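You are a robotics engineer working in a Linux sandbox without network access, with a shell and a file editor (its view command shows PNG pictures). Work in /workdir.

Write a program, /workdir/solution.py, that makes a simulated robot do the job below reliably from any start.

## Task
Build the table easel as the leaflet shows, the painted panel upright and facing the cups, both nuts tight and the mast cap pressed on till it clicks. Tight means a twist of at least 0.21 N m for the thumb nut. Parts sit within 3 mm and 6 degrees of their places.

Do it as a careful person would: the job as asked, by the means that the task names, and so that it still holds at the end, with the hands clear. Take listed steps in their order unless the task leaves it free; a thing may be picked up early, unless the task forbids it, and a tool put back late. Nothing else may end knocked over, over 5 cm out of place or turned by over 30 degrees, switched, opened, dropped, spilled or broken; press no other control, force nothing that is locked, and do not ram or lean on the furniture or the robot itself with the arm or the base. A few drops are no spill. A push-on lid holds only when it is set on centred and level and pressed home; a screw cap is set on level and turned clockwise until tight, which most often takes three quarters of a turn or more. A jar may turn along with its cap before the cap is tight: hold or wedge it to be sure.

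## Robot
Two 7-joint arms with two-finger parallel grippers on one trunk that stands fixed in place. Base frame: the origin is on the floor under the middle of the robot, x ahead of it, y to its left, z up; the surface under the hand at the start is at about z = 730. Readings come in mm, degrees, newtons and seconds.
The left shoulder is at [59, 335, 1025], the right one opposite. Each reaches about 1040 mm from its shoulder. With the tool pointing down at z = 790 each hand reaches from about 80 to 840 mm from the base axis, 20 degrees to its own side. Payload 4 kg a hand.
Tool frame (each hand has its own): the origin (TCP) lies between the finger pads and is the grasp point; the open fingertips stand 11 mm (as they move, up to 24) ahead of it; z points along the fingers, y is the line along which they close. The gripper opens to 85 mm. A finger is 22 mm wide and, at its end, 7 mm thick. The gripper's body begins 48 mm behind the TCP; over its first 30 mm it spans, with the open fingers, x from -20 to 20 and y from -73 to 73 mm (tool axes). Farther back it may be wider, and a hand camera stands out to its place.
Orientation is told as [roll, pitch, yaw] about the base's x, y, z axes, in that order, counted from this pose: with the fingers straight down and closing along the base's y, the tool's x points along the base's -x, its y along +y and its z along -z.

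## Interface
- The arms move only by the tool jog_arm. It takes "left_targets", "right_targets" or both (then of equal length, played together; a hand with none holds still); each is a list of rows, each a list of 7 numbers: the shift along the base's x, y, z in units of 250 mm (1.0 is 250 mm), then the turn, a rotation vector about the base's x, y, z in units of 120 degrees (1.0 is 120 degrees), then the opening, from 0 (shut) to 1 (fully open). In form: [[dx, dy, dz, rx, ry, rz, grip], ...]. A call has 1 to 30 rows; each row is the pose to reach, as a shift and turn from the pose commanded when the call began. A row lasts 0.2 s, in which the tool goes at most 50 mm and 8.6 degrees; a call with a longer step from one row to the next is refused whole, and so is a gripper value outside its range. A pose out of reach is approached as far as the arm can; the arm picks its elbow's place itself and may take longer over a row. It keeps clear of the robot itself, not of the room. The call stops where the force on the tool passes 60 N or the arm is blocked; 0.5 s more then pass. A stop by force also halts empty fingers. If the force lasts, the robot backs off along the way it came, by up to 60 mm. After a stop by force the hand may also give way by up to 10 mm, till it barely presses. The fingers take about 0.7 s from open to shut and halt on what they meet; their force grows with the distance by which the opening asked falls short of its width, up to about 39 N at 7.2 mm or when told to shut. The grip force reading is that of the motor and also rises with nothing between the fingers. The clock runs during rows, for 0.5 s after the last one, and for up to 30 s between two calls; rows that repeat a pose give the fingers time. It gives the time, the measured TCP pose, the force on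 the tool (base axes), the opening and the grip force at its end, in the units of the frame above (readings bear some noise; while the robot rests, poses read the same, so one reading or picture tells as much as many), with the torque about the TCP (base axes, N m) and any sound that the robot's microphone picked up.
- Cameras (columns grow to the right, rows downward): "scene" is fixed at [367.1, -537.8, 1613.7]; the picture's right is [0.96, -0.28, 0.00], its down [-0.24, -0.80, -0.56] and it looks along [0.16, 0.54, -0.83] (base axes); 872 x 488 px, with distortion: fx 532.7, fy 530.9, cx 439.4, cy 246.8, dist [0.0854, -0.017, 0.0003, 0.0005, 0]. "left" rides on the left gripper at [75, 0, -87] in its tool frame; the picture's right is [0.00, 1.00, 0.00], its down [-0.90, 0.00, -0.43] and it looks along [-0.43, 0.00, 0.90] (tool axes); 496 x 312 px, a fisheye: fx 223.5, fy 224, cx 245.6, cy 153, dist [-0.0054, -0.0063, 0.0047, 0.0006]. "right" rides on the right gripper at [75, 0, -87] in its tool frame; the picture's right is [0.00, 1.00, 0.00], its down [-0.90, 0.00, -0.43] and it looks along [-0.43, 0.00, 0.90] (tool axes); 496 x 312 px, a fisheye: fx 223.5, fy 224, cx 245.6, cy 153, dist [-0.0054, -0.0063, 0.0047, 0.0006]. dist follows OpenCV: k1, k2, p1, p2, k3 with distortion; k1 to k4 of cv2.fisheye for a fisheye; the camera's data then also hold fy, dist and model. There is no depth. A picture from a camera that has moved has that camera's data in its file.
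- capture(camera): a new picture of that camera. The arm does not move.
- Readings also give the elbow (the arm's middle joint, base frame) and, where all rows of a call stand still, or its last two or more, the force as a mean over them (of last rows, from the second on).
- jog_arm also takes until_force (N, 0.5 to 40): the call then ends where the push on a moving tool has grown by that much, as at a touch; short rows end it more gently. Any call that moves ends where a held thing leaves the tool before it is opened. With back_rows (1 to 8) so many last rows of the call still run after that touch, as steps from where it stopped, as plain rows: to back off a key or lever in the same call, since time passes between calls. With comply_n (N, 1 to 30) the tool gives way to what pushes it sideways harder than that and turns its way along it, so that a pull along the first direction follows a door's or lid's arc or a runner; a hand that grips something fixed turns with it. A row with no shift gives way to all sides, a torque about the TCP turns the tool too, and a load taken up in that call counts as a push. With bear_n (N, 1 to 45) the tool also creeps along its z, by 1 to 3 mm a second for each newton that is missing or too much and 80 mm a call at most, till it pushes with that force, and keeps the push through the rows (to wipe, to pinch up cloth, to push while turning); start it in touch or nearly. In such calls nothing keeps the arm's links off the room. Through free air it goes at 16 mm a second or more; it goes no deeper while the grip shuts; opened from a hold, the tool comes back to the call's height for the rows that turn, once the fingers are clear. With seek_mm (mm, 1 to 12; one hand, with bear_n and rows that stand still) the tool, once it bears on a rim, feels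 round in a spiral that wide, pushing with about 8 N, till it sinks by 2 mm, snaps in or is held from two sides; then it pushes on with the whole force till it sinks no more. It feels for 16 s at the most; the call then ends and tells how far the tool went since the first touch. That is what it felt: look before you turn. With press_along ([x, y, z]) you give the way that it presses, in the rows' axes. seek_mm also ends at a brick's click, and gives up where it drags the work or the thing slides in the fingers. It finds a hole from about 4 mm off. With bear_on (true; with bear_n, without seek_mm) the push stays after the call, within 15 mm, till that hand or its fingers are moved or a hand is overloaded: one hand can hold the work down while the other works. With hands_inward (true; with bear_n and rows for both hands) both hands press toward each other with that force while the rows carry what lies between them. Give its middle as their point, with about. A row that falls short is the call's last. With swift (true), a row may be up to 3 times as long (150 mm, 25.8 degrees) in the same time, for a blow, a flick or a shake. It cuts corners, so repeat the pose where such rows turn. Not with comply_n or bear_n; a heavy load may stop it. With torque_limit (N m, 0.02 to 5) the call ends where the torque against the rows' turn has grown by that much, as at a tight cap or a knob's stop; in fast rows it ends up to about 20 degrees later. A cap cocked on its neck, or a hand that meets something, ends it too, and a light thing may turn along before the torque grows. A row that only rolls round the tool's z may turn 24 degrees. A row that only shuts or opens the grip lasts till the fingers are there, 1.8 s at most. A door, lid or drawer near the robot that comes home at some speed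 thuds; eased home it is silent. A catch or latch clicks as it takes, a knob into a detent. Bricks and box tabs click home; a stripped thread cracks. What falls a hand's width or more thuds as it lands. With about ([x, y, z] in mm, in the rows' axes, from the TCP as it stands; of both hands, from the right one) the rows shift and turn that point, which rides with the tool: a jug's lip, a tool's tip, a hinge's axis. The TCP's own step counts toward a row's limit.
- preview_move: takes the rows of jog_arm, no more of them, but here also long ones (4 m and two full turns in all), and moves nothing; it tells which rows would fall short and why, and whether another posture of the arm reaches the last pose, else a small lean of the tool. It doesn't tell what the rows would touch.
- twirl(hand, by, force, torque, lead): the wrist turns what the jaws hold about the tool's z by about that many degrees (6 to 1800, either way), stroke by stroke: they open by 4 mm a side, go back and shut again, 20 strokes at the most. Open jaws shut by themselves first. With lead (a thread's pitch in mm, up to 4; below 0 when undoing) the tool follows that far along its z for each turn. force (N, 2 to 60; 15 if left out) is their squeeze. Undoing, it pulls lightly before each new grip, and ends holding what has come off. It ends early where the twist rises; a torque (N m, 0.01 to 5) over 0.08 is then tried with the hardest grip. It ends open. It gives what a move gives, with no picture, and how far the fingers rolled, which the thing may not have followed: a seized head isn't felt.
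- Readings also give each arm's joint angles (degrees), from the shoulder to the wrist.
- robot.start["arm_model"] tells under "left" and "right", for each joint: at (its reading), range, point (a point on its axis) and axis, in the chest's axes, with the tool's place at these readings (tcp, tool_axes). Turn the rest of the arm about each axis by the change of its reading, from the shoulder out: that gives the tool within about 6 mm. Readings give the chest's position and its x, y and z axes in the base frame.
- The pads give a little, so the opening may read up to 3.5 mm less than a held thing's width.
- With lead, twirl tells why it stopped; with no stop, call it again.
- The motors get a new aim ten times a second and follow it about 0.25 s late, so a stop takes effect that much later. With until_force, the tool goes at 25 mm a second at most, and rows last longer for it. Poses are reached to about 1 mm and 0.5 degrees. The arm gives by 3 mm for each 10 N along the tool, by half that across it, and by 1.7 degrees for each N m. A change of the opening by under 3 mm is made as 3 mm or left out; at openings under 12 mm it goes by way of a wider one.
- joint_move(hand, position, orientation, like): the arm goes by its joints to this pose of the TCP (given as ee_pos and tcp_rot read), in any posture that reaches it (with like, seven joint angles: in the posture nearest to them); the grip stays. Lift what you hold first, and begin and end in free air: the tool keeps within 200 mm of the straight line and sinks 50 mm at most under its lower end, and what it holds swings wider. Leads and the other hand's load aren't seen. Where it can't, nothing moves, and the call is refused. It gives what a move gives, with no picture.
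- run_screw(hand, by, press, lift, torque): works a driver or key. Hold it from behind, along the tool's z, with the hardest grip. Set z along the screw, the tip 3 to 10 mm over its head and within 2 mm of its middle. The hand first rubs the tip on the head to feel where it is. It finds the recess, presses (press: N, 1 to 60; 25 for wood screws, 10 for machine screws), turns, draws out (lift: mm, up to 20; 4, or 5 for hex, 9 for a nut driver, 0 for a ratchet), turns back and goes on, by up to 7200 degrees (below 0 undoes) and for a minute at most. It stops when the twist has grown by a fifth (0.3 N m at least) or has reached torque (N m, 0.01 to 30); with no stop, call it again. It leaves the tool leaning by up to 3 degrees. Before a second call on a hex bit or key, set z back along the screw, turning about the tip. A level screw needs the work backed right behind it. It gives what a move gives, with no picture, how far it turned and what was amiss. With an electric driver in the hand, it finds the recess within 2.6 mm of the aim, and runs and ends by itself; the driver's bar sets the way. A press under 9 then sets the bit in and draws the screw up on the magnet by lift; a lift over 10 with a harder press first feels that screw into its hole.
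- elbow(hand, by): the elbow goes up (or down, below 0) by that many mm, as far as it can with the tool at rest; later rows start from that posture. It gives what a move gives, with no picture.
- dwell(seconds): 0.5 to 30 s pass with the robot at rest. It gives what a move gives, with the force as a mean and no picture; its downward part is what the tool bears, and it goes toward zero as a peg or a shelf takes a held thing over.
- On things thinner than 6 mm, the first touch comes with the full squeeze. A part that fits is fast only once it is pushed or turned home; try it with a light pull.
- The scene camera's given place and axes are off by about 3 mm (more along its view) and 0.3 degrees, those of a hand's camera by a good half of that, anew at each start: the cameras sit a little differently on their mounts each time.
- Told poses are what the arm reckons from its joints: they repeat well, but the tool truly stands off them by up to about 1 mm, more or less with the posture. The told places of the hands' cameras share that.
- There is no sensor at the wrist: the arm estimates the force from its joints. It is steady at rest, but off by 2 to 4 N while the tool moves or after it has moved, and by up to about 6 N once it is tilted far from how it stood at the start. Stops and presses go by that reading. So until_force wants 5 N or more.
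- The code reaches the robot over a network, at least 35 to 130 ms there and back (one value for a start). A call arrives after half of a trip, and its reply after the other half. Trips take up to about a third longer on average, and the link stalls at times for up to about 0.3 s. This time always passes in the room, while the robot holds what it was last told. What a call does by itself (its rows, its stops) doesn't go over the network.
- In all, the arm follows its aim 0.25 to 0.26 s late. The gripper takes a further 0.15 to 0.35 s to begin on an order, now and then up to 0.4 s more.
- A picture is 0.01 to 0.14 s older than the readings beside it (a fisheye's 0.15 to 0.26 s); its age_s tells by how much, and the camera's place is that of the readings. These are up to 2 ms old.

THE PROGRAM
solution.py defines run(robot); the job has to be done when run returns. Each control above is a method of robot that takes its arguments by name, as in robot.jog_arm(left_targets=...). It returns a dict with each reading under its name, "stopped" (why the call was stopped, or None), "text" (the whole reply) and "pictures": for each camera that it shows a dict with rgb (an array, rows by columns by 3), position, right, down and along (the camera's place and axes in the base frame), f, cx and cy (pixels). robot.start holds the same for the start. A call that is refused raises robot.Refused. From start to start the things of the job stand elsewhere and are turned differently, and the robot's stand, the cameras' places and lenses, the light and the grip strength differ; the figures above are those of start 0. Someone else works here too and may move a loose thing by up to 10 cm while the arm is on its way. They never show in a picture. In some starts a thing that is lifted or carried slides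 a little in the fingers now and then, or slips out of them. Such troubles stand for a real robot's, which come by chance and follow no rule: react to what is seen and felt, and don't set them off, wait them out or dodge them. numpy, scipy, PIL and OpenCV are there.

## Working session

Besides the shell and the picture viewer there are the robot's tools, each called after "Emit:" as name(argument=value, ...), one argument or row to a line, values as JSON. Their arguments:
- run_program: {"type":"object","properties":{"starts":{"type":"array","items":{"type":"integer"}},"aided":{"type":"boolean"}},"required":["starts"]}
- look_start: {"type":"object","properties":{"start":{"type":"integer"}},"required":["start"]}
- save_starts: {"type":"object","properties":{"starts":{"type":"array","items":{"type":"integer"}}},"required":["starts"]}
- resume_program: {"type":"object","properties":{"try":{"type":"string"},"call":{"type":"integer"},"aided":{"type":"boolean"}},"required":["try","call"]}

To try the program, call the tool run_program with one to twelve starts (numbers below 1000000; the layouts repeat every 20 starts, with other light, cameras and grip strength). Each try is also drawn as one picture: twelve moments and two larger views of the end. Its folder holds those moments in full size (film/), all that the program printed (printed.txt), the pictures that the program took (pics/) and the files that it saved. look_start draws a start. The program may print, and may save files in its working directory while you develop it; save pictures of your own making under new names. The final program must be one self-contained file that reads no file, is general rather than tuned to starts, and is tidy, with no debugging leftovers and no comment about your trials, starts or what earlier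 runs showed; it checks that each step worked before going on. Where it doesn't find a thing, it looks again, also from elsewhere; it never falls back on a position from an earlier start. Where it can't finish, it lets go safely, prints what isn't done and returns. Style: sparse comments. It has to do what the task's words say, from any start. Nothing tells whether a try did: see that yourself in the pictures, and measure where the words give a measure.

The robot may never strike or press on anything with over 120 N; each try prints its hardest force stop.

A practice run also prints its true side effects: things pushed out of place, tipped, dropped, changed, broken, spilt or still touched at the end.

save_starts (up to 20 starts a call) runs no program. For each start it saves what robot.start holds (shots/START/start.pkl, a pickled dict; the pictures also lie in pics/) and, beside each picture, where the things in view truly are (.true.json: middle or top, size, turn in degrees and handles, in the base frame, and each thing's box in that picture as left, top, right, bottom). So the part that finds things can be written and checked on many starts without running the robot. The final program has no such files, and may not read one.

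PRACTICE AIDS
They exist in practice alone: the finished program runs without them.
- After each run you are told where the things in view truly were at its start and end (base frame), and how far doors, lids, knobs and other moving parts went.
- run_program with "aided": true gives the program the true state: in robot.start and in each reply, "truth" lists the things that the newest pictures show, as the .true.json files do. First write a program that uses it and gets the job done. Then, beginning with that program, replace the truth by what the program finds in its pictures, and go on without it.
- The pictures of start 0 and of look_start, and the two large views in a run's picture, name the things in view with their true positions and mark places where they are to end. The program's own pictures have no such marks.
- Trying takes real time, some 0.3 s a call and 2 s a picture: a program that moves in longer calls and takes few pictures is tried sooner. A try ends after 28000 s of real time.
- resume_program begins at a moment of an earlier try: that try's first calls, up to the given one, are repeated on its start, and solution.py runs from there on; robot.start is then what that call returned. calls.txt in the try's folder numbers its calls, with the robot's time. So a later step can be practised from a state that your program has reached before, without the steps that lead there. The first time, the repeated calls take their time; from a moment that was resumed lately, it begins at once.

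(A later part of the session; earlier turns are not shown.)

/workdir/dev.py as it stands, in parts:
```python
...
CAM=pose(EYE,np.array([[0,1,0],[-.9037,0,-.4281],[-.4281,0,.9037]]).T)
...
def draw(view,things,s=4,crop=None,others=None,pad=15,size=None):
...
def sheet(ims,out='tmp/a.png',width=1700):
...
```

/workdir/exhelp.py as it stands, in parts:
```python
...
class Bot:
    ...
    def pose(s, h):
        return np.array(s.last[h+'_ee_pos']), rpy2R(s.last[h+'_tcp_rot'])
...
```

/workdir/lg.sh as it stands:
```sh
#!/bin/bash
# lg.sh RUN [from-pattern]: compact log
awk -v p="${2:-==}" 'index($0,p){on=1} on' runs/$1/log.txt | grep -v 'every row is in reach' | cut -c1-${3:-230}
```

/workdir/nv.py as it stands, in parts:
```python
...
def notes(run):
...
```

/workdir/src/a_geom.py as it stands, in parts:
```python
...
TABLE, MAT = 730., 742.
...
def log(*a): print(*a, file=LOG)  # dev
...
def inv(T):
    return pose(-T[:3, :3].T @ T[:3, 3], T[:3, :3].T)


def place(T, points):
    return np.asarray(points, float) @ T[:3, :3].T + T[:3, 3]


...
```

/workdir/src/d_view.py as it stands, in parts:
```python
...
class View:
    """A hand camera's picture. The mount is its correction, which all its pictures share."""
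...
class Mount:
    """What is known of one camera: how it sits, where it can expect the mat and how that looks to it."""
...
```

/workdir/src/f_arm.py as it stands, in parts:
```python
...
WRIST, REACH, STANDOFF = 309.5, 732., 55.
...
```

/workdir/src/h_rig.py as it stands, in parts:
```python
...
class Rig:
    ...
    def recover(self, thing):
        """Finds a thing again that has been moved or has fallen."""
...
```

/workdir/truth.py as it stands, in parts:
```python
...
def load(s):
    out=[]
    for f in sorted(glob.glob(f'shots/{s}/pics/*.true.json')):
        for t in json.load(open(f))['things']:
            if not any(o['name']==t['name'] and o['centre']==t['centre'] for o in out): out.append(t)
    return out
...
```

```bash
cd /workdir && for s in 3 9 14; do echo "## $s"; ./lg.sh 019_start$s "('ledge'" 170 | awk '/== \(.rail/{exit} {print}' | grep -v -E '^   (turn|miss|travel|grip|drawn)' | sed -e 's/upright m[0-9.]* //g' -e 's/  */ /g' | head -32; done
```

```text
## 3
== ('ledge', 0) t=174.9 cpu=35 mem=173
plan ('ledge', 0) left w50 [-7. 0. 10.] c7.7 (z[-0. 0.1 -1. ] x[0. 1. 0.1] s393) (z[-0. 0.1 -1. ] x[-0. 1. 0.1] s556) (64, 64)
185 take #[36] ledge m0.74 e[-0. 0.6 -0.2] t0/0 [ 0.2 0.8 -0. -0.1 0.1 -0.2]
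193 sight #[37] ledge m0.68 e[-0.1 0.1 0.2] t10/10 e[-0.6 -0.1 -0. ] t0/0 e[-1.5 -0.3 -0.1] t0/0 hold [ 0.4 0. 0.2 0.1 0.7 -0.2] site [
195 sight #[38] ledge m0.62 e[0.3 0.8 0.2] t10/11 e[-0.3 0.7 -0. ] t0/0 e[-0.1 0.6 -0. ] t0/0 hold [ 0. 0.2 0. -0. -0.1 -0. ] site [ 1.
 landed True 0.7 0.7 [1.1 1. 1.7] [-0.29 0.34 0.05]
 peck 0.0 0.3 sunk 3.5 [ 2.2 -0.5 -0.2] [0.26 0.4 0.05]
210 angled #[39] ledge m0.67 e[ 0.6 0.1 -0.6] t3/4 False [12. 13.57] [ 2.3 2.7 -0.3] [-0.35 0.47 0.02]
 home False left -0.7 off [0.1 0.3 0. ] [0.4 0.8 0.1] [-0.25 0.09 0.02]
218 done #[40] ledge m0.63 e[0.2 0.7 0.4] t0/1 [ 0.2 0.6 -0.1 -0.2 0.1 -0.3]
## 9
== ('ledge', 0) t=248.5 cpu=37 mem=182
plan ('ledge', 0) left w50 [ -7. -11. 10.] c8.4 (z[-0. 0.1 -1. ] x[-0. 1. 0.1] s473) (z[-0. 0.1 -1. ] x[-0. 1. 0.1] s643) (64, 64)
259 take #[44] ledge m0.73 e[-0. 0.7 -0.2] t0/0 [-0.5 0.9 -0. -0.1 0.1 -0. ]
267 sight #[45] ledge m0.69 e[-0.1 0.1 -0. ] t10/11 e[1.2 0.9 0. ] t0/0 e[-0.4 0.4 -0.1] t0/0 hold [-0.3 0.3 -0.2 0.1 0.1 0.2] site [-1.
268 sight #[46] ledge m0.57 e[0.7 0.4 0. ] t10/11 e[-0.1 0.6 0.1] t0/0 e[-0.5 0.2 -0.1] t0/0 hold [ 0.2 -0.2 0.3 -0. -0.5 0. ] site [-0.
 landed True 0.9 0.9 [ 1. -0.6 -1.4] [0.06 0.01 0.08]
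 peck 0.0 -0.0 sunk 3.4 [ 0.6 -0.1 -1.5] [-0.09 0.06 0.08]
284 angled #[47] ledge m0.63 e[ 0.5 0.3 -0.5] t4/4 False [12.23 13.1 ] [ 0.5 -1.5 -3.2] [ 0.35 -0.02 0.2 ]
 home False left -0.3 off [1. 0. 0.] [ 0.2 -2. 0.6] [0.36 0.05 0.14]
292 done #[48] ledge m0.67 e[0.2 0.6 0.5] t0/1 [ 0.3 0.1 0. -0.2 0.1 -0.1]
## 14
== ('ledge', 0) t=240.7 cpu=39 mem=173
plan ('ledge', 0) right w50 [-7. 0. 10.] c7.7 (z[-0. 0.1 -1. ] x[0. 1. 0.1] s530) (z[ 0. 0.1 -1. ] x[0. 1. 0.1] s721) (64, 64)
246 take #[44] ledge m0.75 e[-0.2 0. 0.1] t0/0 [-0.6 0.6 -0. -0.1 0. -0. ]
255 sight #[45] ledge m0.62 e[-0.1 0.5 -0.4] t10/10 e[-1.2 -1.4 0. ] t0/0 e[-0.8 -0.4 -0.1] t0/0 hold [ 0.6 0.1 0.3 0.1 0.6 -0.1] site [
256 sight #[46] ledge m0.65 e[ 0. 0.7 -0.5] t10/10 e[-1.3 -1.1 0. ] t0/0 e[-0.4 -0.2 -0.1] t0/0 hold [-0.1 -0.1 -0. -0. -0.1 -0. ] site [
 landed True 0.7 0.8 [ 1.5 0.9 -0.6] [-0.26 0.26 0.03]
 peck 0.0 -0.2 sunk 1.3 [ 2.9 1.3 -1.2] [-0.4 0.46 0. ]
 peck 0.6 0.4 sunk 1.6 [ 1.2 0.7 -1.2] [-0.23 0.27 0.05]
 peck -0.6 -0.8 sunk 1.4 [1.2 1.1 0.4] [-0.24 0.22 0.03]
 peck 1.2 1.2 sunk 2.8 [ 0.2 -0.1 0.5] [0.25 0.11 0.04]
 moved ledge 144 182 397 13 [ 0.1 0.5 0. 4.9 -0.1 0.1]
282 angled #[47] ledge m0.57 e[-0.5 0.7 -0.4] t6/6 False [15.24 -0.09] [-0.7 -1.1 1.9] [ 0.3 -0.06 -0.04]
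 moved base 83 111 456 35 [ 4.6 0. -0. 0. 0. 1.6]
284 sight #[48] ledge m0.58 e[ 0.3 -0.2 -0. ] t10/10 e[ 3.8 -0.2 -10. ] t0/3 e[ 0.4 -2.6 -0. ] t0/1 hold [-0.2 -0. -0.4 -0.1 0.9 -0.4] sit
 landed True -1.4 -1.4 [ 0.5 1.1 -4.3] [-0.24 0.18 0.08]
 peck 0.0 -1.2 sunk -0.7 [ 2. -0.1 -4.9] [-0.14 0.4 0.05]
 peck 0.6 -0.4 sunk -0.6 [ 1.1 0.4 -3.3] [-0.04 0.26 -0.03]
 peck -0.6 -1.9 sunk 4.3 [0.9 0.1 1.7] [-0.45 0.15 0.08]
305 angled #[49] ledge m0.58 e[-0.5 -0.5 -0.9] t5/5 False [7.28 8.9 ] [ 2.5 -0.4 -0.5] [0.27 0.08 0.08]
 moved base 52 139 247 13 [ 2.6 2.1 -0. -0. -0. 1.9]
 STOP out of reach ['right hand out of reach, approached as far as the arm can: row 1 (row 1: joint 4 at its end (1 is at the shoulder); short by 8.0 mm and 2.0 degrees
 home True left 103.3 off [-3.6 -5.1 -0. ] [ 2.5 -0.8 0.4] [0.2 0.07 0.08]
307 sight #[50] ledge m0.60 e[-0. 0.2 -0.5] t9/9 e[ 4.2 0.3 -6.9] t0/3 e[ 1.6 -2.8 -3. ] t1/2 hold [ 0.1 0. -0. -0. 0.5 0. ] site [-0
 landed False 5.0 6.0 [ 0.9 -0.6 -5.8] [-0.07 0.48 0.25]
 peck 0.0 -0.9 sunk -0.6 [ 2.5 -0.3 -4.1] [0.14 0.8 0.15]
 peck 0.6 -0.3 sunk -0.1 [ 0.7 0.6 -4.5] [-0.1 0.57 0.29]
 peck -0.6 -1.7 sunk 0.1 [ 0.2 0.4 -3.7] [-0.09 0.43 0.13]
 peck 1.2 0.5 sunk -0.8 [ 0.5 0.8 -4.5] [-0.13 0.41 0.09]
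 peck -1.2 -2.1 sunk -0.5 [ 0.6 -0.5 -4.8] [0.01 0.48 0.2 ]
 peck 0.3 -0.9 sunk -0.5 [ 0.8 0. -3.7] [-0.08 0.39 0.21]
 peck -0.3 -0.7 sunk -0.8 [ 0.7 -0.8 -5.6] [0.09 0.44 0.05]
 peck 0.9 -0.2 sunk -0.3 [ 1.1 -0.2 -4.3] [-0.04 0.35 0.16]
```

```bash
cd /workdir && grep -n "def update" -A48 src/e_find.py src/d_view.py | cut -d- -f3- | cut -c1-190 | head -80; cat nv.py | head -30
```

```text
src/e_find.py:158:def update(thing, views, others, near, far, prior=None, riders=(), jumps=()):
    """Fits a thing near its expected pose, unless the pictures clearly show that it has moved. Tells whether it has."""
    group, prior = (thing, *riders), thing.T if prior is None else prior
    links, about = [inv(thing.T) @ t.T for t in group], thing.shape.middle

    def settle(T):
        for part, link in zip(group, links):
            part.T = squared(T @ link)

    def fit(start, reaches, trust):
        # A thing that looks a little too small seems to lie farther off, which is no real shift.
        depth = np.r_[.02 * (place(prior, about) - views[-1].T[:3, 3]), 0, 0, 0]
        lenient = np.linalg.inv(np.linalg.inv(trust) + np.outer(depth, depth))
        settle(start)
        refine(thing, views, others, reaches, lenient, prior, riders)
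        shown, due = sum(support(part, views, others) for part in group)
        miss = np.linalg.solve(trust, lenient @ offset(thing.T, prior, about))
        return shown - .3 * due - miss @ far @ miss, due, miss @ near @ miss, nudged(prior, miss, place(prior, about))

    worth, due, surprise, T = fit(thing.T, (4, 3, 2, 1.5), near)
    better, _, _, moved = max((fit(start, (8, 6, 4, 3, 2, 1.5), far) for start in (T, *jumps)), key=lambda f: f[0])
    changed = better > worth + .08 * due + 6 or surprise > 14 and better > worth - 3
    if changed: log('   moved', thing.kind, round(worth), round(better), round(due), round(surprise), offset(moved, prior, thing.shape.middle).round(1))  # dev
    settle(moved if changed else T)
    return changed


def overlap(thing, others):
    """The share of a thing that lies inside others or under the table."""
    points = place(thing.T, thing.shape.faces[:, 0] - thing.shape.faces[:, 1] * 1.5)
    inside = points[:, 2] < TABLE - 1
    for other in others:
        if other is not thing and norm(other.middle - thing.middle) < other.shape.radius + thing.shape.radius:
            inside |= other.shape.holds(place(inv(other.T), points))
    return inside.mean()


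def variants(thing, fallen):
    """Poses that a first fit may have been taken for."""
    x, y, z = thing.T[:3, :3].T
    turns = {'ledge': [y * 15, y * -15, Z * 180], 'rail': [y * a for a in (20, -20, 90, -90, 180) if fallen or (rot(y * a) @ z)[2] > -.4],
             'clamp': [x * 20, x * -20, y * 15, y * -15, Z * 180]}.get(thing.kind, [])
    if thing.kind in ('upright', 'mast', 'peg'):
        turns = [Z * 180] + [z * 90] * fallen
    if thing.kind in ('nut', 'cap', 'cup'):
        axes = [Z, -Z, -z] + [n * np.sin(a) + Z * np.cos(a) for a, k in ((.5, 6), (1, 9), (1.57, 12), (2.2, 6)) for n in circle(k)]
        turns = [rotvec(swing(z, axis)) for axis in axes if fallen or axis[2] > -.3]
    return [Thing(thing.kind, turned(thing.T, turn, thing.middle)) for turn in turns]

# helpers to replay the notes of a run
from dev import *
class N: pass
def notes(run):
    out=[]; M={}
    with open('/workdir/runs/%s/notes.pkl'%run,'rb') as f:
        while True:
            try: d=pickle.load(f)
            except EOFError: break
            focal,centre,bend,told,err,grey=d['cam']; m=Mount(); m.grey=grey
            pic=dict(rgb=cv2.imdecode(d['png'],1),f=focal[0],fy=focal[1],cx=centre[0],cy=centre[1],dist=bend,position=told[:3,3],right=told[:3,0],down=told[:3,1],along=told[:3,2])
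            v=View(pic,d['tool'],d['width'],m); m.error=err; m.grey=v.grey=grey; v.truth=d['truth']; v.number=d['n']; v.tag=d['tag']; v.before=d.get('before')
            v.things=[Thing(k,T) for k,T,_ in d['things']]; v.focus=[t for t,x in zip(v.things,d['things']) if x[2]]
            out.append(v)
    return out
def pick(V,n): return [v for v in V if v.number==n][-1]
def show(run,nums,size=560,pad=25,extra=()):
    V=notes(run); ims=[]
    for n in nums:
        v=pick(V,n); im=draw(v,v.focus+[t for t in v.things if t.kind in extra],crop=v.focus[:1],others=v.things,pad=pad,size=size).copy()
        cv2.putText(im,'%d %s'%(n,v.tag),(3,15),0,.5,(255,255,255),1); ims.append(im)
    sheet(ims)
if __name__=='__main__':
    show(sys.argv[1],list(map(int,sys.argv[2].split(','))),*map(int,sys.argv[3:]))
```

```bash
cd /workdir && python nv.py 019_start0 33,34,35,37 700 10
```

```text
(no output)
```

View /workdir/tmp/a.png

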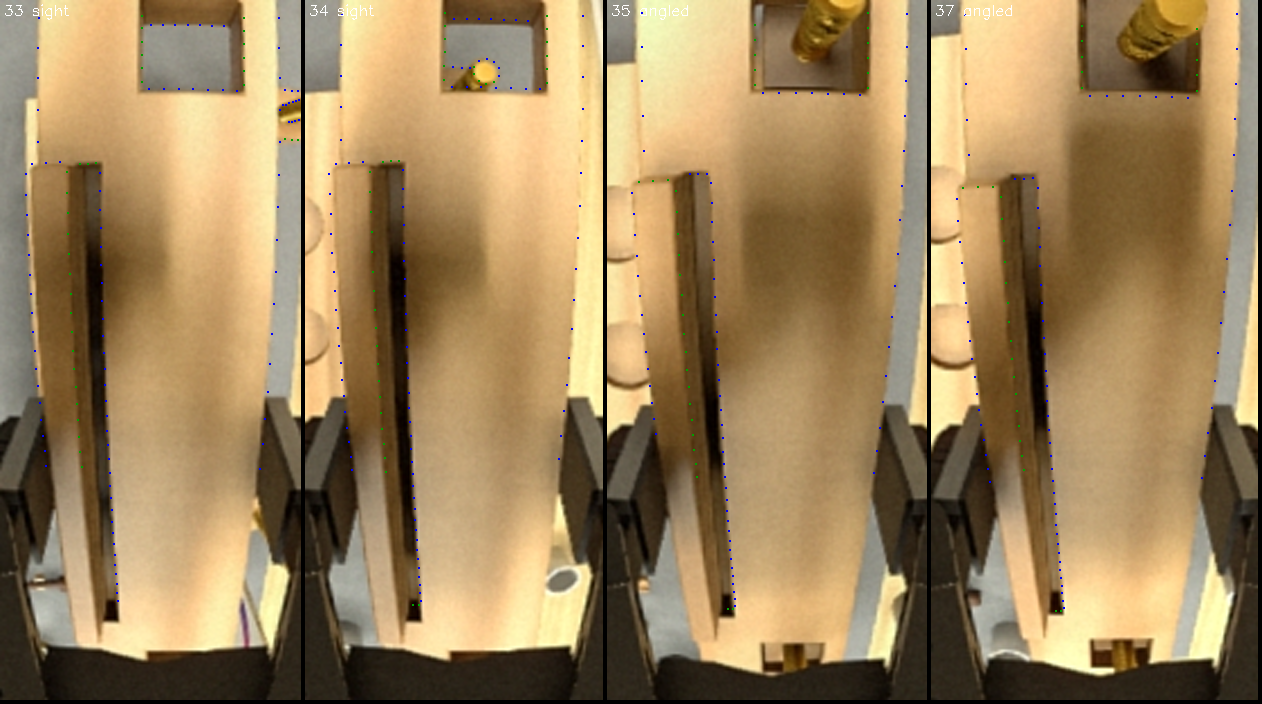

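```bash
cd /workdir
for s in 1 4 15; do echo "## $s"; grep -E 'twirl|own|yaw' runs/019_start$s/log.txt | sed -e "s/'stopped: the twist at the wrist rose to the torque asked for'/TQ/" -e "s/'fingers rolled: /r/" -e "s/'strokes: /s/" -e "s/[{}']//g" -e 's/, 850.0)//' -e 's/(ght, //' -e 's/(nut, //' -e 's/by: 40, force: 60, //' -e 's/  */ /g' | cut -c1-120 | paste -sd' ' | sed -e 's/ yaw/\nyaw/g' -e 's/ twirl//g' -e 's/torque: /T/g' -e 's/\.0\b//g'; done
```

```text
## 1

yaw [-93, -90, 948)] 0  by: 900, force: 15, T0.05, lead: 1.2 343 [-92, 6, 947)] [r225, s4, TQ] 967.4  T0.1 357 [-92, 0, 947)] [r2, s2, TQ] 967.6  T0.15 370 [-92, -4, 947)] [r2, s2, TQ] 967.9  T0.2 383 [-92, -6, 947)] [r2, s2, TQ] 967.9  T0.25 396 [-92, -6, 947)] [r2, s2, TQ] 968  T0.3 411 [-92, -6, 947)] [r22, s2, TQ] 968.1  T0.4 418 [-92, -7, 947)] [r40, s1] 968.3  own 27.7 [-92, -7, 947)]  own 27.4 [-92, -7, 947)]  own 27.5 [-92, -7, 947)] 
yaw [-93, 177, 949)] 0  by: 900, force: 15, T0.05, lead: 1.2 642 [-93, 23, 947)] [r510, s6, TQ] 968  T0.1 655 [-93, 11, 947)] [r1, s2, TQ] 968.1  T0.15 668 [-93, 7, 947)] [r0, s2, TQ] 968.3  T0.2 681 [-93, 5, 947)] [r2, s2, TQ] 968.3  T0.25 694 [-93, 4, 947)] [r2, s2, TQ] 968.5  T0.3 707 [-93, 4, 947)] [r1, s2, TQ] 968.6  T0.4 714 [-93, 4, 947)] [r40, s1] 968.7  own 27.7 [-93, 3, 947)]  own 27.6 [-93, 3, 947)]  own 27.7 [-93, 3, 947)]
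## 4

yaw [-92, 160, 948)] 0.1  by: 900, force: 15, T0.05, lead: 1.2 339 [-92, 140, 947)] [r341, s4, TQ] 968.2  T0.1 353 [-91, 132, 947)] [r1, s2, TQ] 968.1  T0.15 374 [-91, 126, 947)] [r2, s2, TQ] 968.2  T0.2 398 [-93, 124, 947)] [r32, s2, TQ] 968.1  T0.25 412 [-91, 124, 947)] [r2, s2, TQ] 968.3  T0.3 419 [-93, 122, 947)] [r40, s1] 968.4  T0.4 434 [-93, 122, 947)] [r40, s1] 968.8  own 19.8 [-93, 122, 947)]  own 19.5 [-93, 121, 947)]  own 20.3 [-93, 121, 947)] 
yaw [-92, -105, 949)] 0  by: 900, force: 15, T0.05, lead: 1.2 638 [-93, 57, 947)] [r533, s6, TQ] 968  T0.1 652 [-93, 42, 947)] [r1, s2, TQ] 967.9  T0.15 665 [-93, 36, 947)] [r1, s2, TQ] 967.7  T0.2 678 [-93, 35, 947)] [r2, s2, TQ] 967.8  T0.25 692 [-93, 34, 947)] [r1, s2, TQ] 968.1  T0.3 698 [-93, 34, 947)] [r40, s1] 968.3  T0.4 705 [-93, 34, 947)] [r40, s1] 968  own 19.8 [-93, 34, 947)]  own 20 [-93, 34, 947)]  own 19.6 [-93, 34, 947)]
## 15

yaw [-92, -31, 948)] 0  by: 900, force: 15, T0.05, lead: 1.2 337 [-92, 41, 947)] [r276, s4, TQ] 968.7  T0.1 351 [-90, 38, 947)] [r2, s2, TQ] 968.7  T0.15 364 [-92, 31, 947)] [r2, s2, TQ] 968.8  T0.2 377 [-92, 28, 947)] [r2, s2, TQ] 969  T0.25 390 [-92, 28, 947)] [r2, s2, TQ] 969.2  T0.3 403 [-92, 28, 947)] [r2, s2, TQ] 969.4  T0.4 417 [-92, 27, 947)] [r11, s2, TQ] 969.5  own 33.7 [-92, 26, 947)]  own 33.7 [-92, 26, 947)]  own 34.2 [-93, 15, 947)] 
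yaw [-92, -46, 949)] 0  by: 900, force: 15, T0.05, lead: 1.2 626 [-93, 163, 947)] [r481, s5, TQ] 968.8  T0.1 639 [-93, 155, 947)] [r2, s2, TQ] 968.9  T0.15 652 [-93, 152, 947)] [r2, s2, TQ] 969.1  T0.2 666 [-93, 146, 947)] [r2, s2, TQ] 969.1  T0.25 679 [-93, 142, 947)] [r1, s2, TQ] 969.1  T0.3 692 [-93, 140, 947)] [r1, s2, TQ] 969.2  T0.4 715 [-93, 139, 947)] [r40, s3] 969.1  own 34.2 [-93, 139, 947)]  own 33.6 [-93, 138, 947)]  own 33.8 [-93, 138, 947)]  shown upright 156 369  shown nut 44 180  shown peg 31 74
```

```bash
cd /workdir && ./lg.sh 019_start8 "('nut', -1" 150 | grep '^   turn' | head -19 | sed -e 's/  */ /g' -e 's/\[ /[/g' | awk '{print $2,$4,$5,$8,$11,$14,$17,$18}' | paste -sd'|' ; ./lg.sh 019_start3 "('peg', 0" 200 | grep -v -E '^   (turn|miss)' | sed -e 's/  */ /g' | head -40
```

```text
300 300 False 0.03] 0.08] -0.9] 974.6] 27.2|257 257 False 0.25] 0.18] 0.2] 973.5] 27.2|257 257 False -0.11] -0.01] -0.9] 972.3] 27.9|257 257 False 0.11] 0.19] -0.6] 971.3] 27.2|21 257 True -0.14] 0.06] -0.5] 971.5] 27.9|64 257 True -0.2 -0.2 0.9 -84.2 971.5]|257 257 False -0.01] 0.07] -0.3] 970.4] 27.2|107 257 True -0.02] 0.03] -1. -84.5 970.1]|257 257 False 0.06] -0.01] -0.4] 969.1] 27.9|257 257 False 0. -0.13 1.6 -84.2 968.4]|150 257 True 0.01] 0.04] -0.6] 967.7] 27.2|86 279 True 0.06] 0.04] 0.1] 968. ]|150 257 True 0.03] 0.05] -0.3] 968.2] 27.9|21 279 True 0.04] -0.17] 0. -83.8 967.9]|21 279 True 0.12] -0.03] -0.6] 967.9] 27.9|90 90 False 0.13] 0.07] 3.5] 974.5] 27.9|300 300 False -0.08] -0.11] -0.7] 974.5] 27.2|257 257 False 0.04] 0.1 0. [559.9 95.8|257 257 False -0.05] -0.01] 0.9] 972.7] 27.9
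== ('peg', 0) t=852.9 cpu=72 mem=192
 unwound left [111. -47. 79. 77. 48. 107. 102.] [-42. 19. -27. 75. 8. 87. 137.] 7.6s (0.509901951359283, 0.22360677504447465)
plan ('peg', 0) left w15.2 [ 0. 0. -9.] c13.6 (z[ 0.1 -0. -1. ] x[-1. -0. -0.1] s585) (z[ 0.1 0. -1. ] x[-1. -0. -0.1] s573) (29.2, 29.2)
869 take #[87] peg m0.77 e[-0.5 1. 0.3] t90/90 [-0. 0.2 -0. 0. 0. -2.6]
 grip 15.5 15.2 [-0.16 -0.44 0.69 -0.04 0.06 -0.02]
879 sight #[88] peg m0.00 e[-0.7 -0. 0.3] t90/90 rail m0.76 e[ 0.4 -0.6 -0. ] t0/0 hold [-0. 0. -0. -0. 0. -0.] site [-0.3 -0.9 -0. 0.2 0. -0.1]
881 sight #[89] peg m0.00 e[-0.3 0.4 0.3] t90/90 rail m0.75 e[ 0.2 -0.7 -0. ] t0/0 hold [ 0. 0. 0. 0. -0. 0.] site [-0.2 -0. -0. 0. 0. 0.1]
885 probe #[90] peg m0.00 e[-1. 0.2 0.2] t90/90 rail m0.71 e[ 0.2 -0.7 -0. ] t0/0 False depth 11.0 of 10.9/11.0 [ 0. 0.3 -1.9]
886 probe #[91] peg m0.00 e[-0.8 0.4 -0.1] t90/90 rail m0.32 e[ 1.2 -0.7 -0. ] t0/0 False depth 15.9 of 16.7/17.0 [-0.8 1. 0.1]
 shoved 16.5 True (17.265013174471527, 0.1240294240657487) [0.8 2.3 1.1]
896 done #[92] peg m0.50 e[-0.5 -0.1 1.1] t90/90 [-0.3 -0.5 -0. -0. -0. 0. ]
== ('panel', 0) t=895.7 cpu=73 mem=192
plan ('panel', 0) left w4 [ 0. 36. 138.] c14.7 (z[ 0.1 -0.3 -1. ] x[ 0. 1. -0.3] s653) (z[-0. -0.3 -1. ] x[-0. 1. -0.3] s540) (18, 18)
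 moved panel 42 134 461 1 [-2. 1. -0. 0.4 -0.5 -0.9]
905 not there #[93] panel m0.11 e[ 1. -0.1 1. ] t3/5
panel (0.46, 0.28, 603, -145, 816, 4, False)
panel
Traceback (most recent call last):
 File "solution.py", line 1988, in persist
 if action(self.examined(thing)):
 ~~~~~~^^^^^^^^^^^^^^^^^^^^^^
 File "solution.py", line 2016, in attempt
 self.take(thing, way)
 ~~~~~~~~~^^^^^^^^^^^^
 File "solution.py", line 1728, in take
 self.confirm(thing, self.look(arm))
 ~~~~~~~~~~~~^^^^^^^^^^^^^^^^^^^^^^^
 File "solution.py", line 1717, in confirm
 raise Astray
<run_path>.Astray

During handling of the above exception, another exception occurred:

Traceback (most recent call last):
 File "<string>", line 25, in _build
 File "solution.py", line 2194, in build
 self.fit(step)
 ~~~~~~~~^^^^^^
 File "<string>", line 21, in _fit
 File "solution.py", line 2030, in fit
```

```bash
cd /workdir && tail -22 runs/019_start3/log.txt | cut -c1-220; grep -l crack runs/019_*/log.txt; tail -12 runs/019_start3/calls.txt | cut -c1-200; python nv.py 019_start3 93 600 60
```

```text
    views += filter(None, [self.vantage(spot, 260, views[-2:])])
                           ~~~~~~~~~~~~^^^^^^^^^^^^^^^^^^^^^^^
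  File "solution.py", line 1430, in vantage
    self.use(arm)
    ~~~~~~~~^^^^^
  File "solution.py", line 1401, in use
    self.park(self.arms[arm is self.arms[0]])
    ~~~~~~~~~^^^^^^^^^^^^^^^^^^^^^^^^^^^^^^^^
  File "solution.py", line 1383, in park
    self.read(self.robot.joint_move(hand=arm.name, position=arm.rest[:3, 3].tolist(), orientation=angles.tolist(),
              ~~~~~~~~~~~~~~~~~~~~~^^^^^^^^^^^^^^^^^^^^^^^^^^^^^^^^^^^^^^^^^^^^^^^^^^^^^^^^^^^^^^^^^^^^^^^^^^^^^^^
                                    like=np.degrees(arm.home).tolist()))
                                    ^^^^^^^^^^^^^^^^^^^^^^^^^^^^^^^^^^^
           ~~~~~~~~~~~~^^
Refused: it found no way there; nothing moved

   unwound right [ -52.   23.  -44.   74. -164.  -89.  -49.] [-42.  19. -27.  75.   8.  87. 136.] 15.8s (0.6480740698407755, 0.3001162312325829)
END 953.5 ['crash; still to fit: panel, clamp, cap, cup']
522 922.0 s jog_arm
523 925.6 s jog_arm
524 925.7 s capture
525 926.4 s preview_move
526 929.7 s jog_arm
527 929.8 s capture
528 929.9 s preview_move
529 933.7 s jog_arm
530 933.8 s capture
531 933.9 s preview_move
532 937.7 s jog_arm
533 953.5 s joint_move
```

View /workdir/tmp/a.png

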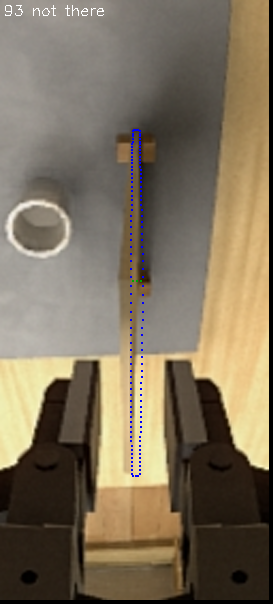

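```bash
cd /workdir && ls runs/019_start3/ runs/019_start3/film | head -30; grep -n -A3 "not there" runs/019_start3/log.txt | cut -c1-200; python - <<'E'
from nv import *
V=notes('019_start3')
for v in V[-4:]:
    print(v.number,v.tag,[(t['name'][-6:],t['centre'],t['tilt']) for t in v.truth if 'cup' in t['name'] or 'painted' in t['name'] or 'ledge' in t['name']])
E
sed -n 508,522p runs/019_start3/calls.txt | paste -sd' '; ls runs/019_start3/pics | tail -8
```

```text
runs/019_start3/:
calls.txt
film
film.png
log.txt
notes.pkl
pics
printed.txt
solution.py
states.pkl

runs/019_start3/film:
00_0s.png
01_59s.png
02_84s.png
03_126s.png
04_175s.png
05_218s.png
06_302s.png
07_384s.png
08_545s.png
09_755s.png
10_839s.png
11_954s.png
270:905 not there #[93] panel m0.11 e[ 1.  -0.1  1. ] t3/5
271-   miss [ 1.61  1.21  1.46 -0.22  0.02  0.07]
272-   travel left 2 1.4s [  40.   46.   10.   67.  -24.   54. -112.] [  39.   46.   10.   66.  -24.   54. -112.] every row is in reach
273-   miss [-1.6  -0.6  -1.3  -0.36 -0.02 -0.1 ]
90 probe [('er cup', [471.0, -177.0, 759.0], 0), ('er cup', [545.0, -133.0, 759.0], 0), (' ledge', [553.0, 155.0, 818.0], 1), (' panel', [597.0, -145.0, 817.0], 5)]
91 probe [('er cup', [471.0, -177.0, 759.0], 0), ('er cup', [545.0, -133.0, 759.0], 0), (' ledge', [552.0, 155.0, 818.0], 1), (' panel', [597.0, -145.0, 817.0], 5)]
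92 done [('er cup', [471.0, -177.0, 759.0], 0), ('er cup', [545.0, -133.0, 759.0], 0), (' ledge', [553.0, 155.0, 818.0], 1), (' panel', [597.0, -145.0, 817.0], 5)]
93 not there [('er cup', [471.0, -177.0, 759.0], 0), ('er cup', [545.0, -133.0, 759.0], 0), (' ledge', [553.0, 155.0, 818.0], 1), (' panel', [597.0, -145.0, 817.0], 5)]
508 896.5 s preview_move 509 901.0 s jog_arm 510 905.1 s jog_arm 511 905.2 s capture 512 905.4 s preview_move 513 906.5 s jog_arm 514 906.6 s capture 515 906.8 s preview_move 516 911.5 s jog_arm 517 914.1 s jog_arm 518 914.2 s preview_move 519 916.7 s jog_arm 520 916.8 s capture 521 917.4 s preview_move 522 922.0 s jog_arm
571_right.json
571_right.png
575_right.json
575_right.png
578_right.json
578_right.png
582_right.json
582_right.png
```

View /workdir/runs/019_start3/film.png

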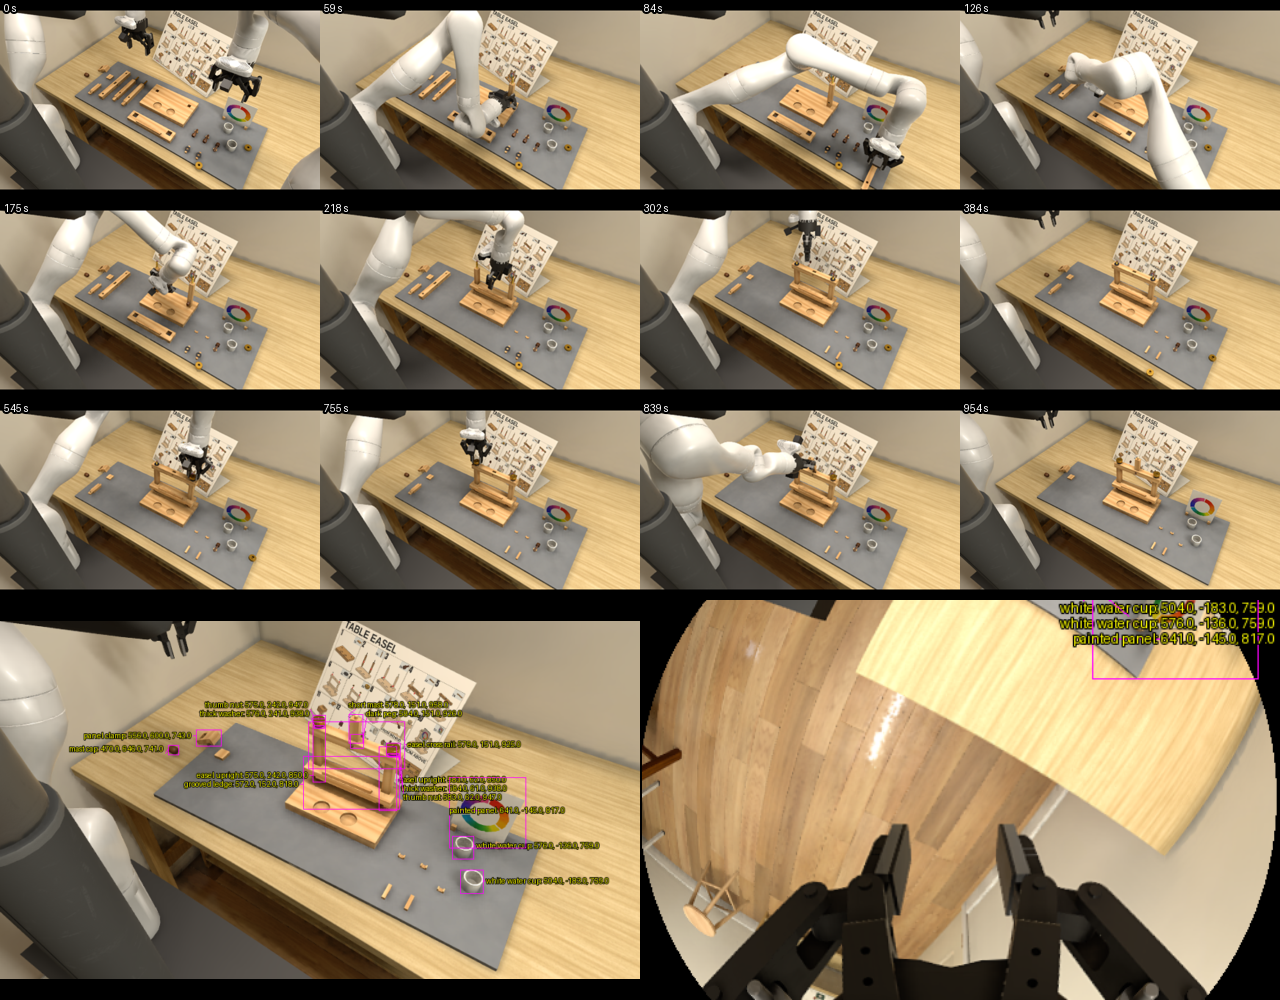

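```bash
cd /workdir && sed -n 271,282p runs/019_start3/log.txt | cut -c1-200; ls runs/019_start3/pics | tail -14 | grep png | paste -sd' '; python - <<'E'
import json,glob,cv2,numpy as np
fs=sorted(glob.glob('runs/019_start3/pics/*.png'))[-7:]
ims=[]
for f in fs:
    j=json.load(open(f[:-3]+'json')); print(f[-13:],np.round(j['position']),np.round(j['along'],1))
    ims.append(cv2.resize(cv2.imread(f),None,fx=.8,fy=.8))
ims.append(ims[0]*0)
cv2.imwrite('tmp/a.png',np.vstack([np.hstack(ims[:4]),np.hstack(ims[4:])]))
E
```

```text
   miss [ 1.61  1.21  1.46 -0.22  0.02  0.07]
   travel left 2 1.4s [  40.   46.   10.   67.  -24.   54. -112.] [  39.   46.   10.   66.  -24.   54. -112.] every row is in reach
   miss [-1.6  -0.6  -1.3  -0.36 -0.02 -0.1 ]
   travel left 29 7.6s [-35.  18. -16.  75.   5.  87. 140.] [-35.  18. -15.  76.   4.  87. 140.] every row is in reach
   travel right 9 2.6s [-26.  47. -52.  87.  23.  51. 126.] [-26.  46. -51.  87.  22.  51. 126.] every row is in reach
panel (0.46, 0.28, 603, -145, 816, 4, False)
   travel right 34 8.9s [  -5.   59.    8.   54.  -41.   90. -101.] [  -6.   59.    7.   54.  -41.   90. -101.] every row is in reach
panel
   travel right 7 4.1s [ -25.   41.  -11.  138. -130.   49.   28.] [ -17.   40.    0.  139. -127.   55.   23.] every row is in reach
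   travel right 7 4.0s [ -12.   36.  -67.  110. -142.  -61.  -11.] [ -12.   36.  -67.  110. -142.  -61.  -11.] every row is in reach
   travel right 15 4.0s [ -53.   22.  -45.   75. -164.  -89.  -50.] [ -52.   23.  -44.   74. -164.  -89.  -49.] every row is in reach
Traceback (most recent call last):
558_left.png 562_left.png 565_left.png 571_right.png 575_right.png 578_right.png 582_right.png
/558_left.png [ 508.  153. 1082.] [ 0.5  0.  -0.8]
/562_left.png [ 586.    6. 1014.] [ 0.  -0.7 -0.8]
/565_left.png [573. -10. 966.] [ 0.1 -0.7 -0.7]
571_right.png [ 525. -201.  985.] [ 0.5  0.1 -0.9]
575_right.png [ 619. -340.  914.] [ 0.1  0.9 -0.5]
578_right.png [ 461. -351.  848.] [ 0.7  0.7 -0.2]
582_right.png [ 342. -191.  997.] [ 0.2  0.4 -0.9]
```

View /workdir/tmp/a.png

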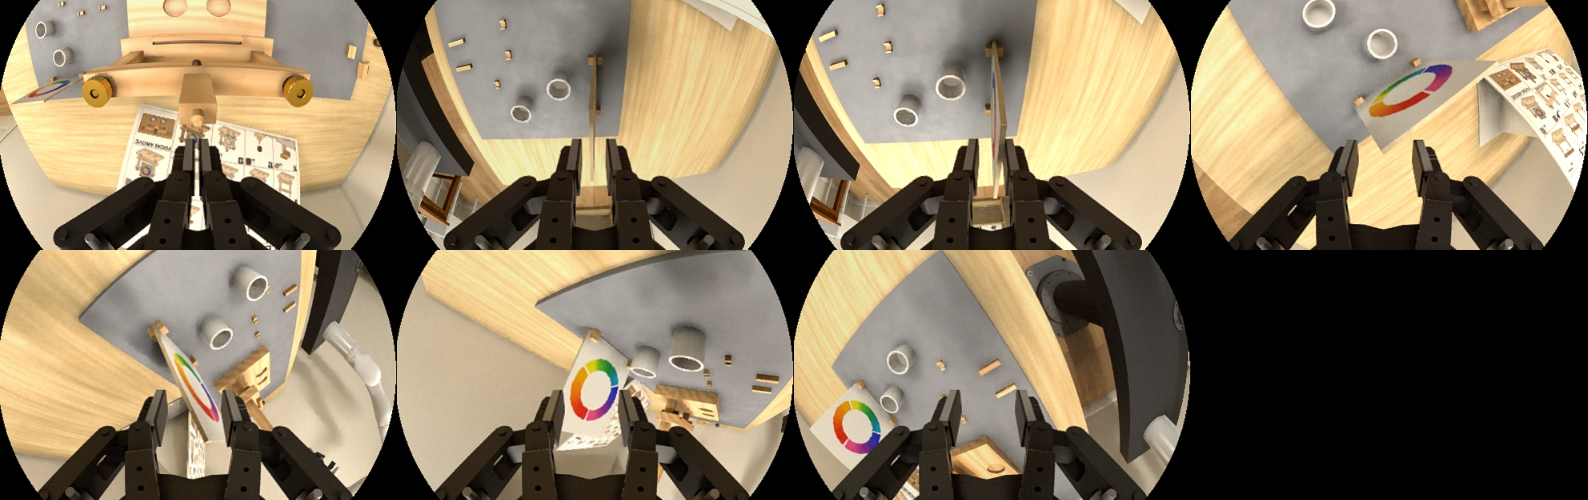

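```bash
cd /workdir && python - <<'E'
from nv import *
import json
V=notes('019_start3'); T=V[-1].things
fs=sorted(glob.glob('runs/019_start3/pics/*.png'))[-5:]
ims=[]
for f in fs:
    j=json.load(open(f[:-3]+'json')); j['rgb']=cv2.imread(f)[...,::-1].copy(); j.setdefault('f',j.get('fx'))
    tool=pose(j['position'],np.array([j[k] for k in ('right','down','along')]).T)@inv(CAM)
    v=View(j,tool,18,Mount()); print(f[-13:],tool[:3,3].round(),tool[:3,2].round(1),place(tool,-Z*WRIST).round())
    ims.append(draw(v,[t for t in T if t.kind in('mat','cup','panel')],s=1,pad=500))
sheet(ims[1:],width=1100)
E
sed -n 1,157p src/e_find.py | grep -n -A22 -E "^def (support|merit)" | cut -d- -f2- | head -60
```

```text
/565_left.png [ 581. -109.  909.] [ 0.1 -0.3 -0.9] [ 548.   -7. 1199.]
571_right.png [ 599. -210.  898.] [ 0.1  0.3 -0.9] [ 566. -310. 1189.]
575_right.png [ 643. -233.  880.] [-0.2  0.6 -0.8] [ 705. -423. 1117.]
578_right.png [ 533. -262.  855.] [ 0.7  0.5 -0.6] [ 326. -411. 1031.]
582_right.png [ 380. -126.  910.] [-0.  0. -1.] [ 380. -127. 1219.]
126:def support(thing, views, others):
    """The length of a thing's edges that the pictures bear out, and the length that they should show."""
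    sums = np.zeros(2)
    for view in views:
        points, across, rims, _ = thing.outline(view, others)
        if len(points):
            found, strength, scale = view.edges(place(thing.T, points), across @ thing.T[:3, :3].T, 2.5)
            weight = np.minimum(scale * thing.shape.step, 4) * np.where(rims, 1, .6)
            sums += [weight @ (ramp(strength, 2, 7) * np.exp(-(found / (.7 + .25 * scale)) ** 2)), weight.sum()]
    return sums


def tint(thing, views, others):
    """The share of a thing's visible surface that has its colour."""
    shape, sums = thing.shape, np.array([0, .5])
    for view in views:
        eye = place(inv(thing.T), view.T[:3, 3])
        faces = shape.faces[np.sum(shape.faces[:, 1] * unit(eye - shape.faces[:, 0]), 1) > .3, 0]
        faces = place(thing.T, faces[~shape.hides(eye, faces)])
        faces = faces[view.shows(view.project(faces)) & view.clear(faces, [t for t in others if t is not thing])]
        if len(faces):
            weight = (300 / norm(thing.middle - view.T[:3, 3])) ** 2
            sums += [view.likeness([shape.colour], view.project(faces))[0].sum() * weight, len(faces) * weight]
-
152:def merit(thing, views, others):
    """Near 0.8 for a thing that is plainly there, under 0.4 for one that is not."""
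    shown, due = support(thing, views, others)
    return shown / (due + 20) * ramp(tint(thing, views, others), .05, .35)
```

View /workdir/tmp/a.png

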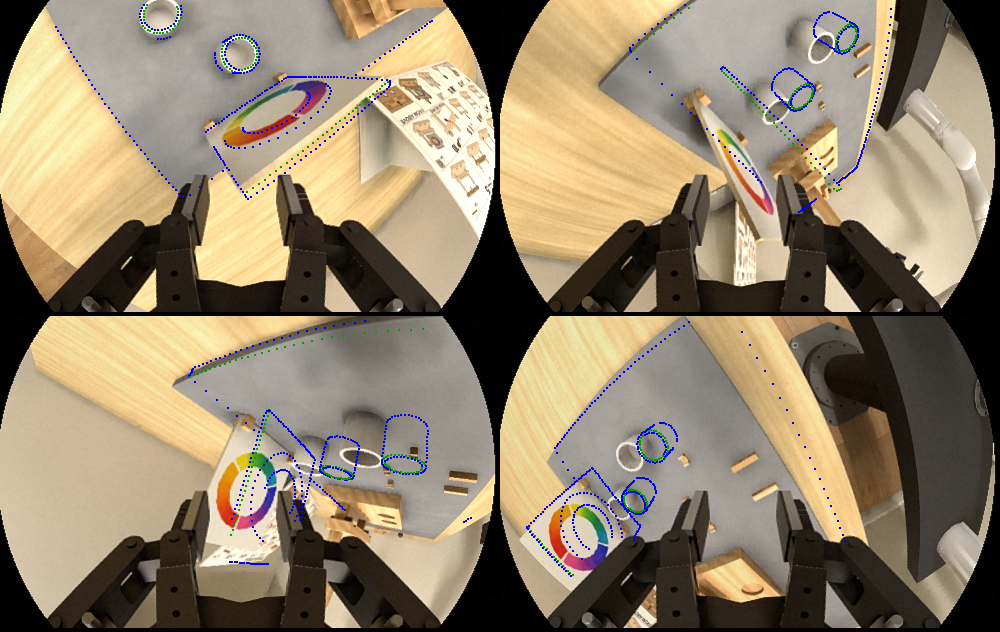

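```bash
cd /workdir
cat > anom.sh <<'E'
#!/bin/bash
# anom.sh RUN_start* : anomalies per step
for d in "$@"; do echo "## $d"; awk '/^==/{s=$2 $3; next} /moved|not there|misfit|again|STOP|blocked|caught|recover|restage|no easel|home True|shown|pressed|heard|END|Error|slip/ && !/torque grew/ && !/heard.*snap/{ if (s!=p) printf "\n%s ", s; p=s; gsub(/ +/," "); printf "|%s", substr($0,1,W)} END{print ""}' W=${W:-64} runs/$d/log.txt; done
E
chmod +x anom.sh; ./anom.sh 019_start{1,4,15,9,3} | cut -c1-420; W=60 ./anom.sh 019_start{14,0} | cut -c1-200 | head -12
```

```text
## 019_start1

('washer',1) |181 again #[32] washer m0.39 e[-0. -1.3 0.1] t0/0
('peg',0) | STOP stopped in row 2 (right hand): the held thing left the too|blocked|END 815.1 ['there is no way to take the peg; still to fit: peg, 
## 019_start4

('cap',0) |809 recover #[56, 57] cap m0.70| moved cap 30 51 142 3 [-0. 0.2 1.9 1.7 2.9 0. ]| moved washer 19 37 92 1 [ 2.2 0.2 0.1 0.1 -0. 0. ]|END 868.6 []
## 019_start15

('washer',1) |178 again #[32] washer m0.41 e[ 0.9 0.4 -0.2] t0/0
('mast',0) | home True left 9.4 off [-0.8 -0.2 0. ] [-2. 3.2 -1.3] [-0.32 -0| home True left 12.6 off [ 0.6 0.1 -0. ] [-2. 2.8 -1. ] [-0.17 -| home True left 5.6 off [-0.2 -0.1 0. ] [-0.9 4. -0.5] [-0.2 -0.| home True left 7.0 off [ 0.3 0.4 -0. ] [-1. 3.1 -2. ] [-0.25 -0| home True left 5.0 off [-0.5 -0.3 0. ] [-1. 3.4 -0.8] [-0.11 -0|misfit
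('cap',0) | shown upright 156 369| shown nut 44 180| shown peg 31 74|END 951.3 ['the nut is not seen in its place']
## 019_start9
|restage cup right w38 [ 0. 0. 18.] c7.8 (z[ 0.5 0.2 -0.9] x[-0.9| moved cup 70 100 237 14 [ 2.6 -0. 1. 0. 10. 0.3]|85 recover #[17, 18] cup m0.48 e[ 0.5 -0.4 -0.1] t90/90|restage cup right w38 [ 0. 0. 18.] c6.8 (z[ 0.7 0.1 -0.7] x[-0.7| moved cup 66 111 347 1 [ 3.7 0.3 0.2 -0. 0.2 0.1]| moved cup 30 59 210 1 [ 0.4 -0.2 -0.6 -4.2 -2.2 -0. ]
('rail',0) | heard thud| STOP stopped in row 11 (left hand): the held thing left the too|325 recover #[50, 51] rail m0.79 e[-0.1 0.7 -0.1] t0/0
('washer',1) |410 again #[66] washer m0.30 e[-0.1 0.3 -0.1] t0/0
('mast',0) | moved mast 156 190 363 55 [-0.3 -0.2 -3.9 -0.2 7. -0.1]| home True left 9.4 off [ 0.1 -0.6 0. ] [ 1.3 0.6 -2.2] [-0.31 -
('peg',0) | STOP stopped in row 2 (left hand): the held thing left the tool|blocked|END 898.1 ['there is no way to take the peg; still to fit: peg, 
## 019_start3

('upright',1) |restage upright left w20 [ 0. 0. 80.] c5.9 (z[-0.1 0. -1. ] x[-1| home True left 19.5 off [-0.1 0.6 -0. ] [ 1.1 -4.8 -1.3] [ 0.62| home True left 19.6 off [-0.1 -1. 0. ] [-0.5 -4.1 0. ] [ 0.23 -
('washer',1) |302 again #[53] washer m0.69 e[-0.3 0.2 -0.2] t0/0
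('nut',-1) | STOP stopped in row 4 (right hand): the held thing left the too|341 recover #[56, 57] nut m0.47 e[ 0.1 -0.1 -0. ] t180/180| STOP stopped in row 10 (right hand): the held thing left the to|367 recover #[60, 61] nut m0.69 e[-0.4 -0.7 -0.8] t179/180|restage nut right w26.7 [0. 0. 8.5] c18.9 (z[ 0.4 -0.1 -0.9] x[-
('nut',1) |restage nut right w26.7 [0. 0. 8.5] c18.9 (z[ 0.4 -0.1 -0.9] x[-
('panel',0) | moved panel 42 134 461 1 [-2. 1. -0. 0.4 -0.5 -0.9]|905 not there #[93] panel m0.11 e[ 1. -0.1 1. ] t3/5| self.recover(thing)| File "solution.py", line 1518, in recover|Refused: it found no way there; nothing moved|END 953.5 ['crash; still to fit: panel, clamp, cap, cup']
## 019_start14

('upright',-1) |restage upright left w20 [ 0. 0. 80.] c6.0 (z[ 0. 0. -1.] x[|restage upright right w20 [ 0. 0. 80.] c6.7 (z[ 0.5 0. -0.9]| moved upright 139 202 334 1 [ 2.6 -0.2 -0.6 0.1 -0. 0.2]
('upright',1) | home True left 20.0 off [0.5 0.2 0. ] [ 0.2 -2.4 0.3] [ 0.0
('peg',1) | moved base 18 290 611 8 [ 3.2 1.4 0. -0. -0. -1.3]
('ledge',0) | moved ledge 144 182 397 13 [ 0.1 0.5 0. 4.9 -0.1 0.1]| moved base 83 111 456 35 [ 4.6 0. -0. 0. 0. 1.6]| moved base 52 139 247 13 [ 2.6 2.1 -0. -0. -0. 1.9]| STOP out of reach ['right ha
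## 019_start0

('upright',-1) | shown base 59 137
('ledge',0) | moved ledge 147 187 413 4 [ 0.6 1.5 -3.9 2.9 -0.1 0.1]| moved ledge 161 188 391 39 [-0.2 -1.2 0.9 4.4 -0.1 0.5]| home True left 20.7 off [ 2.3 1.5 -0. ] [ 0.9 0.7 -3.8] [ 0| moved base 1
('rail',0) | heard thud| shown base 329 894| shown base 426 1405|722 again #[101] rail m0.18 e[ -0.4 -1.5 114.1] t0/6| shown base 338 1324|725 again #[102] rail m0.13 e[ -0.4 -1.5 114.1] t0/6| STOP ou
```

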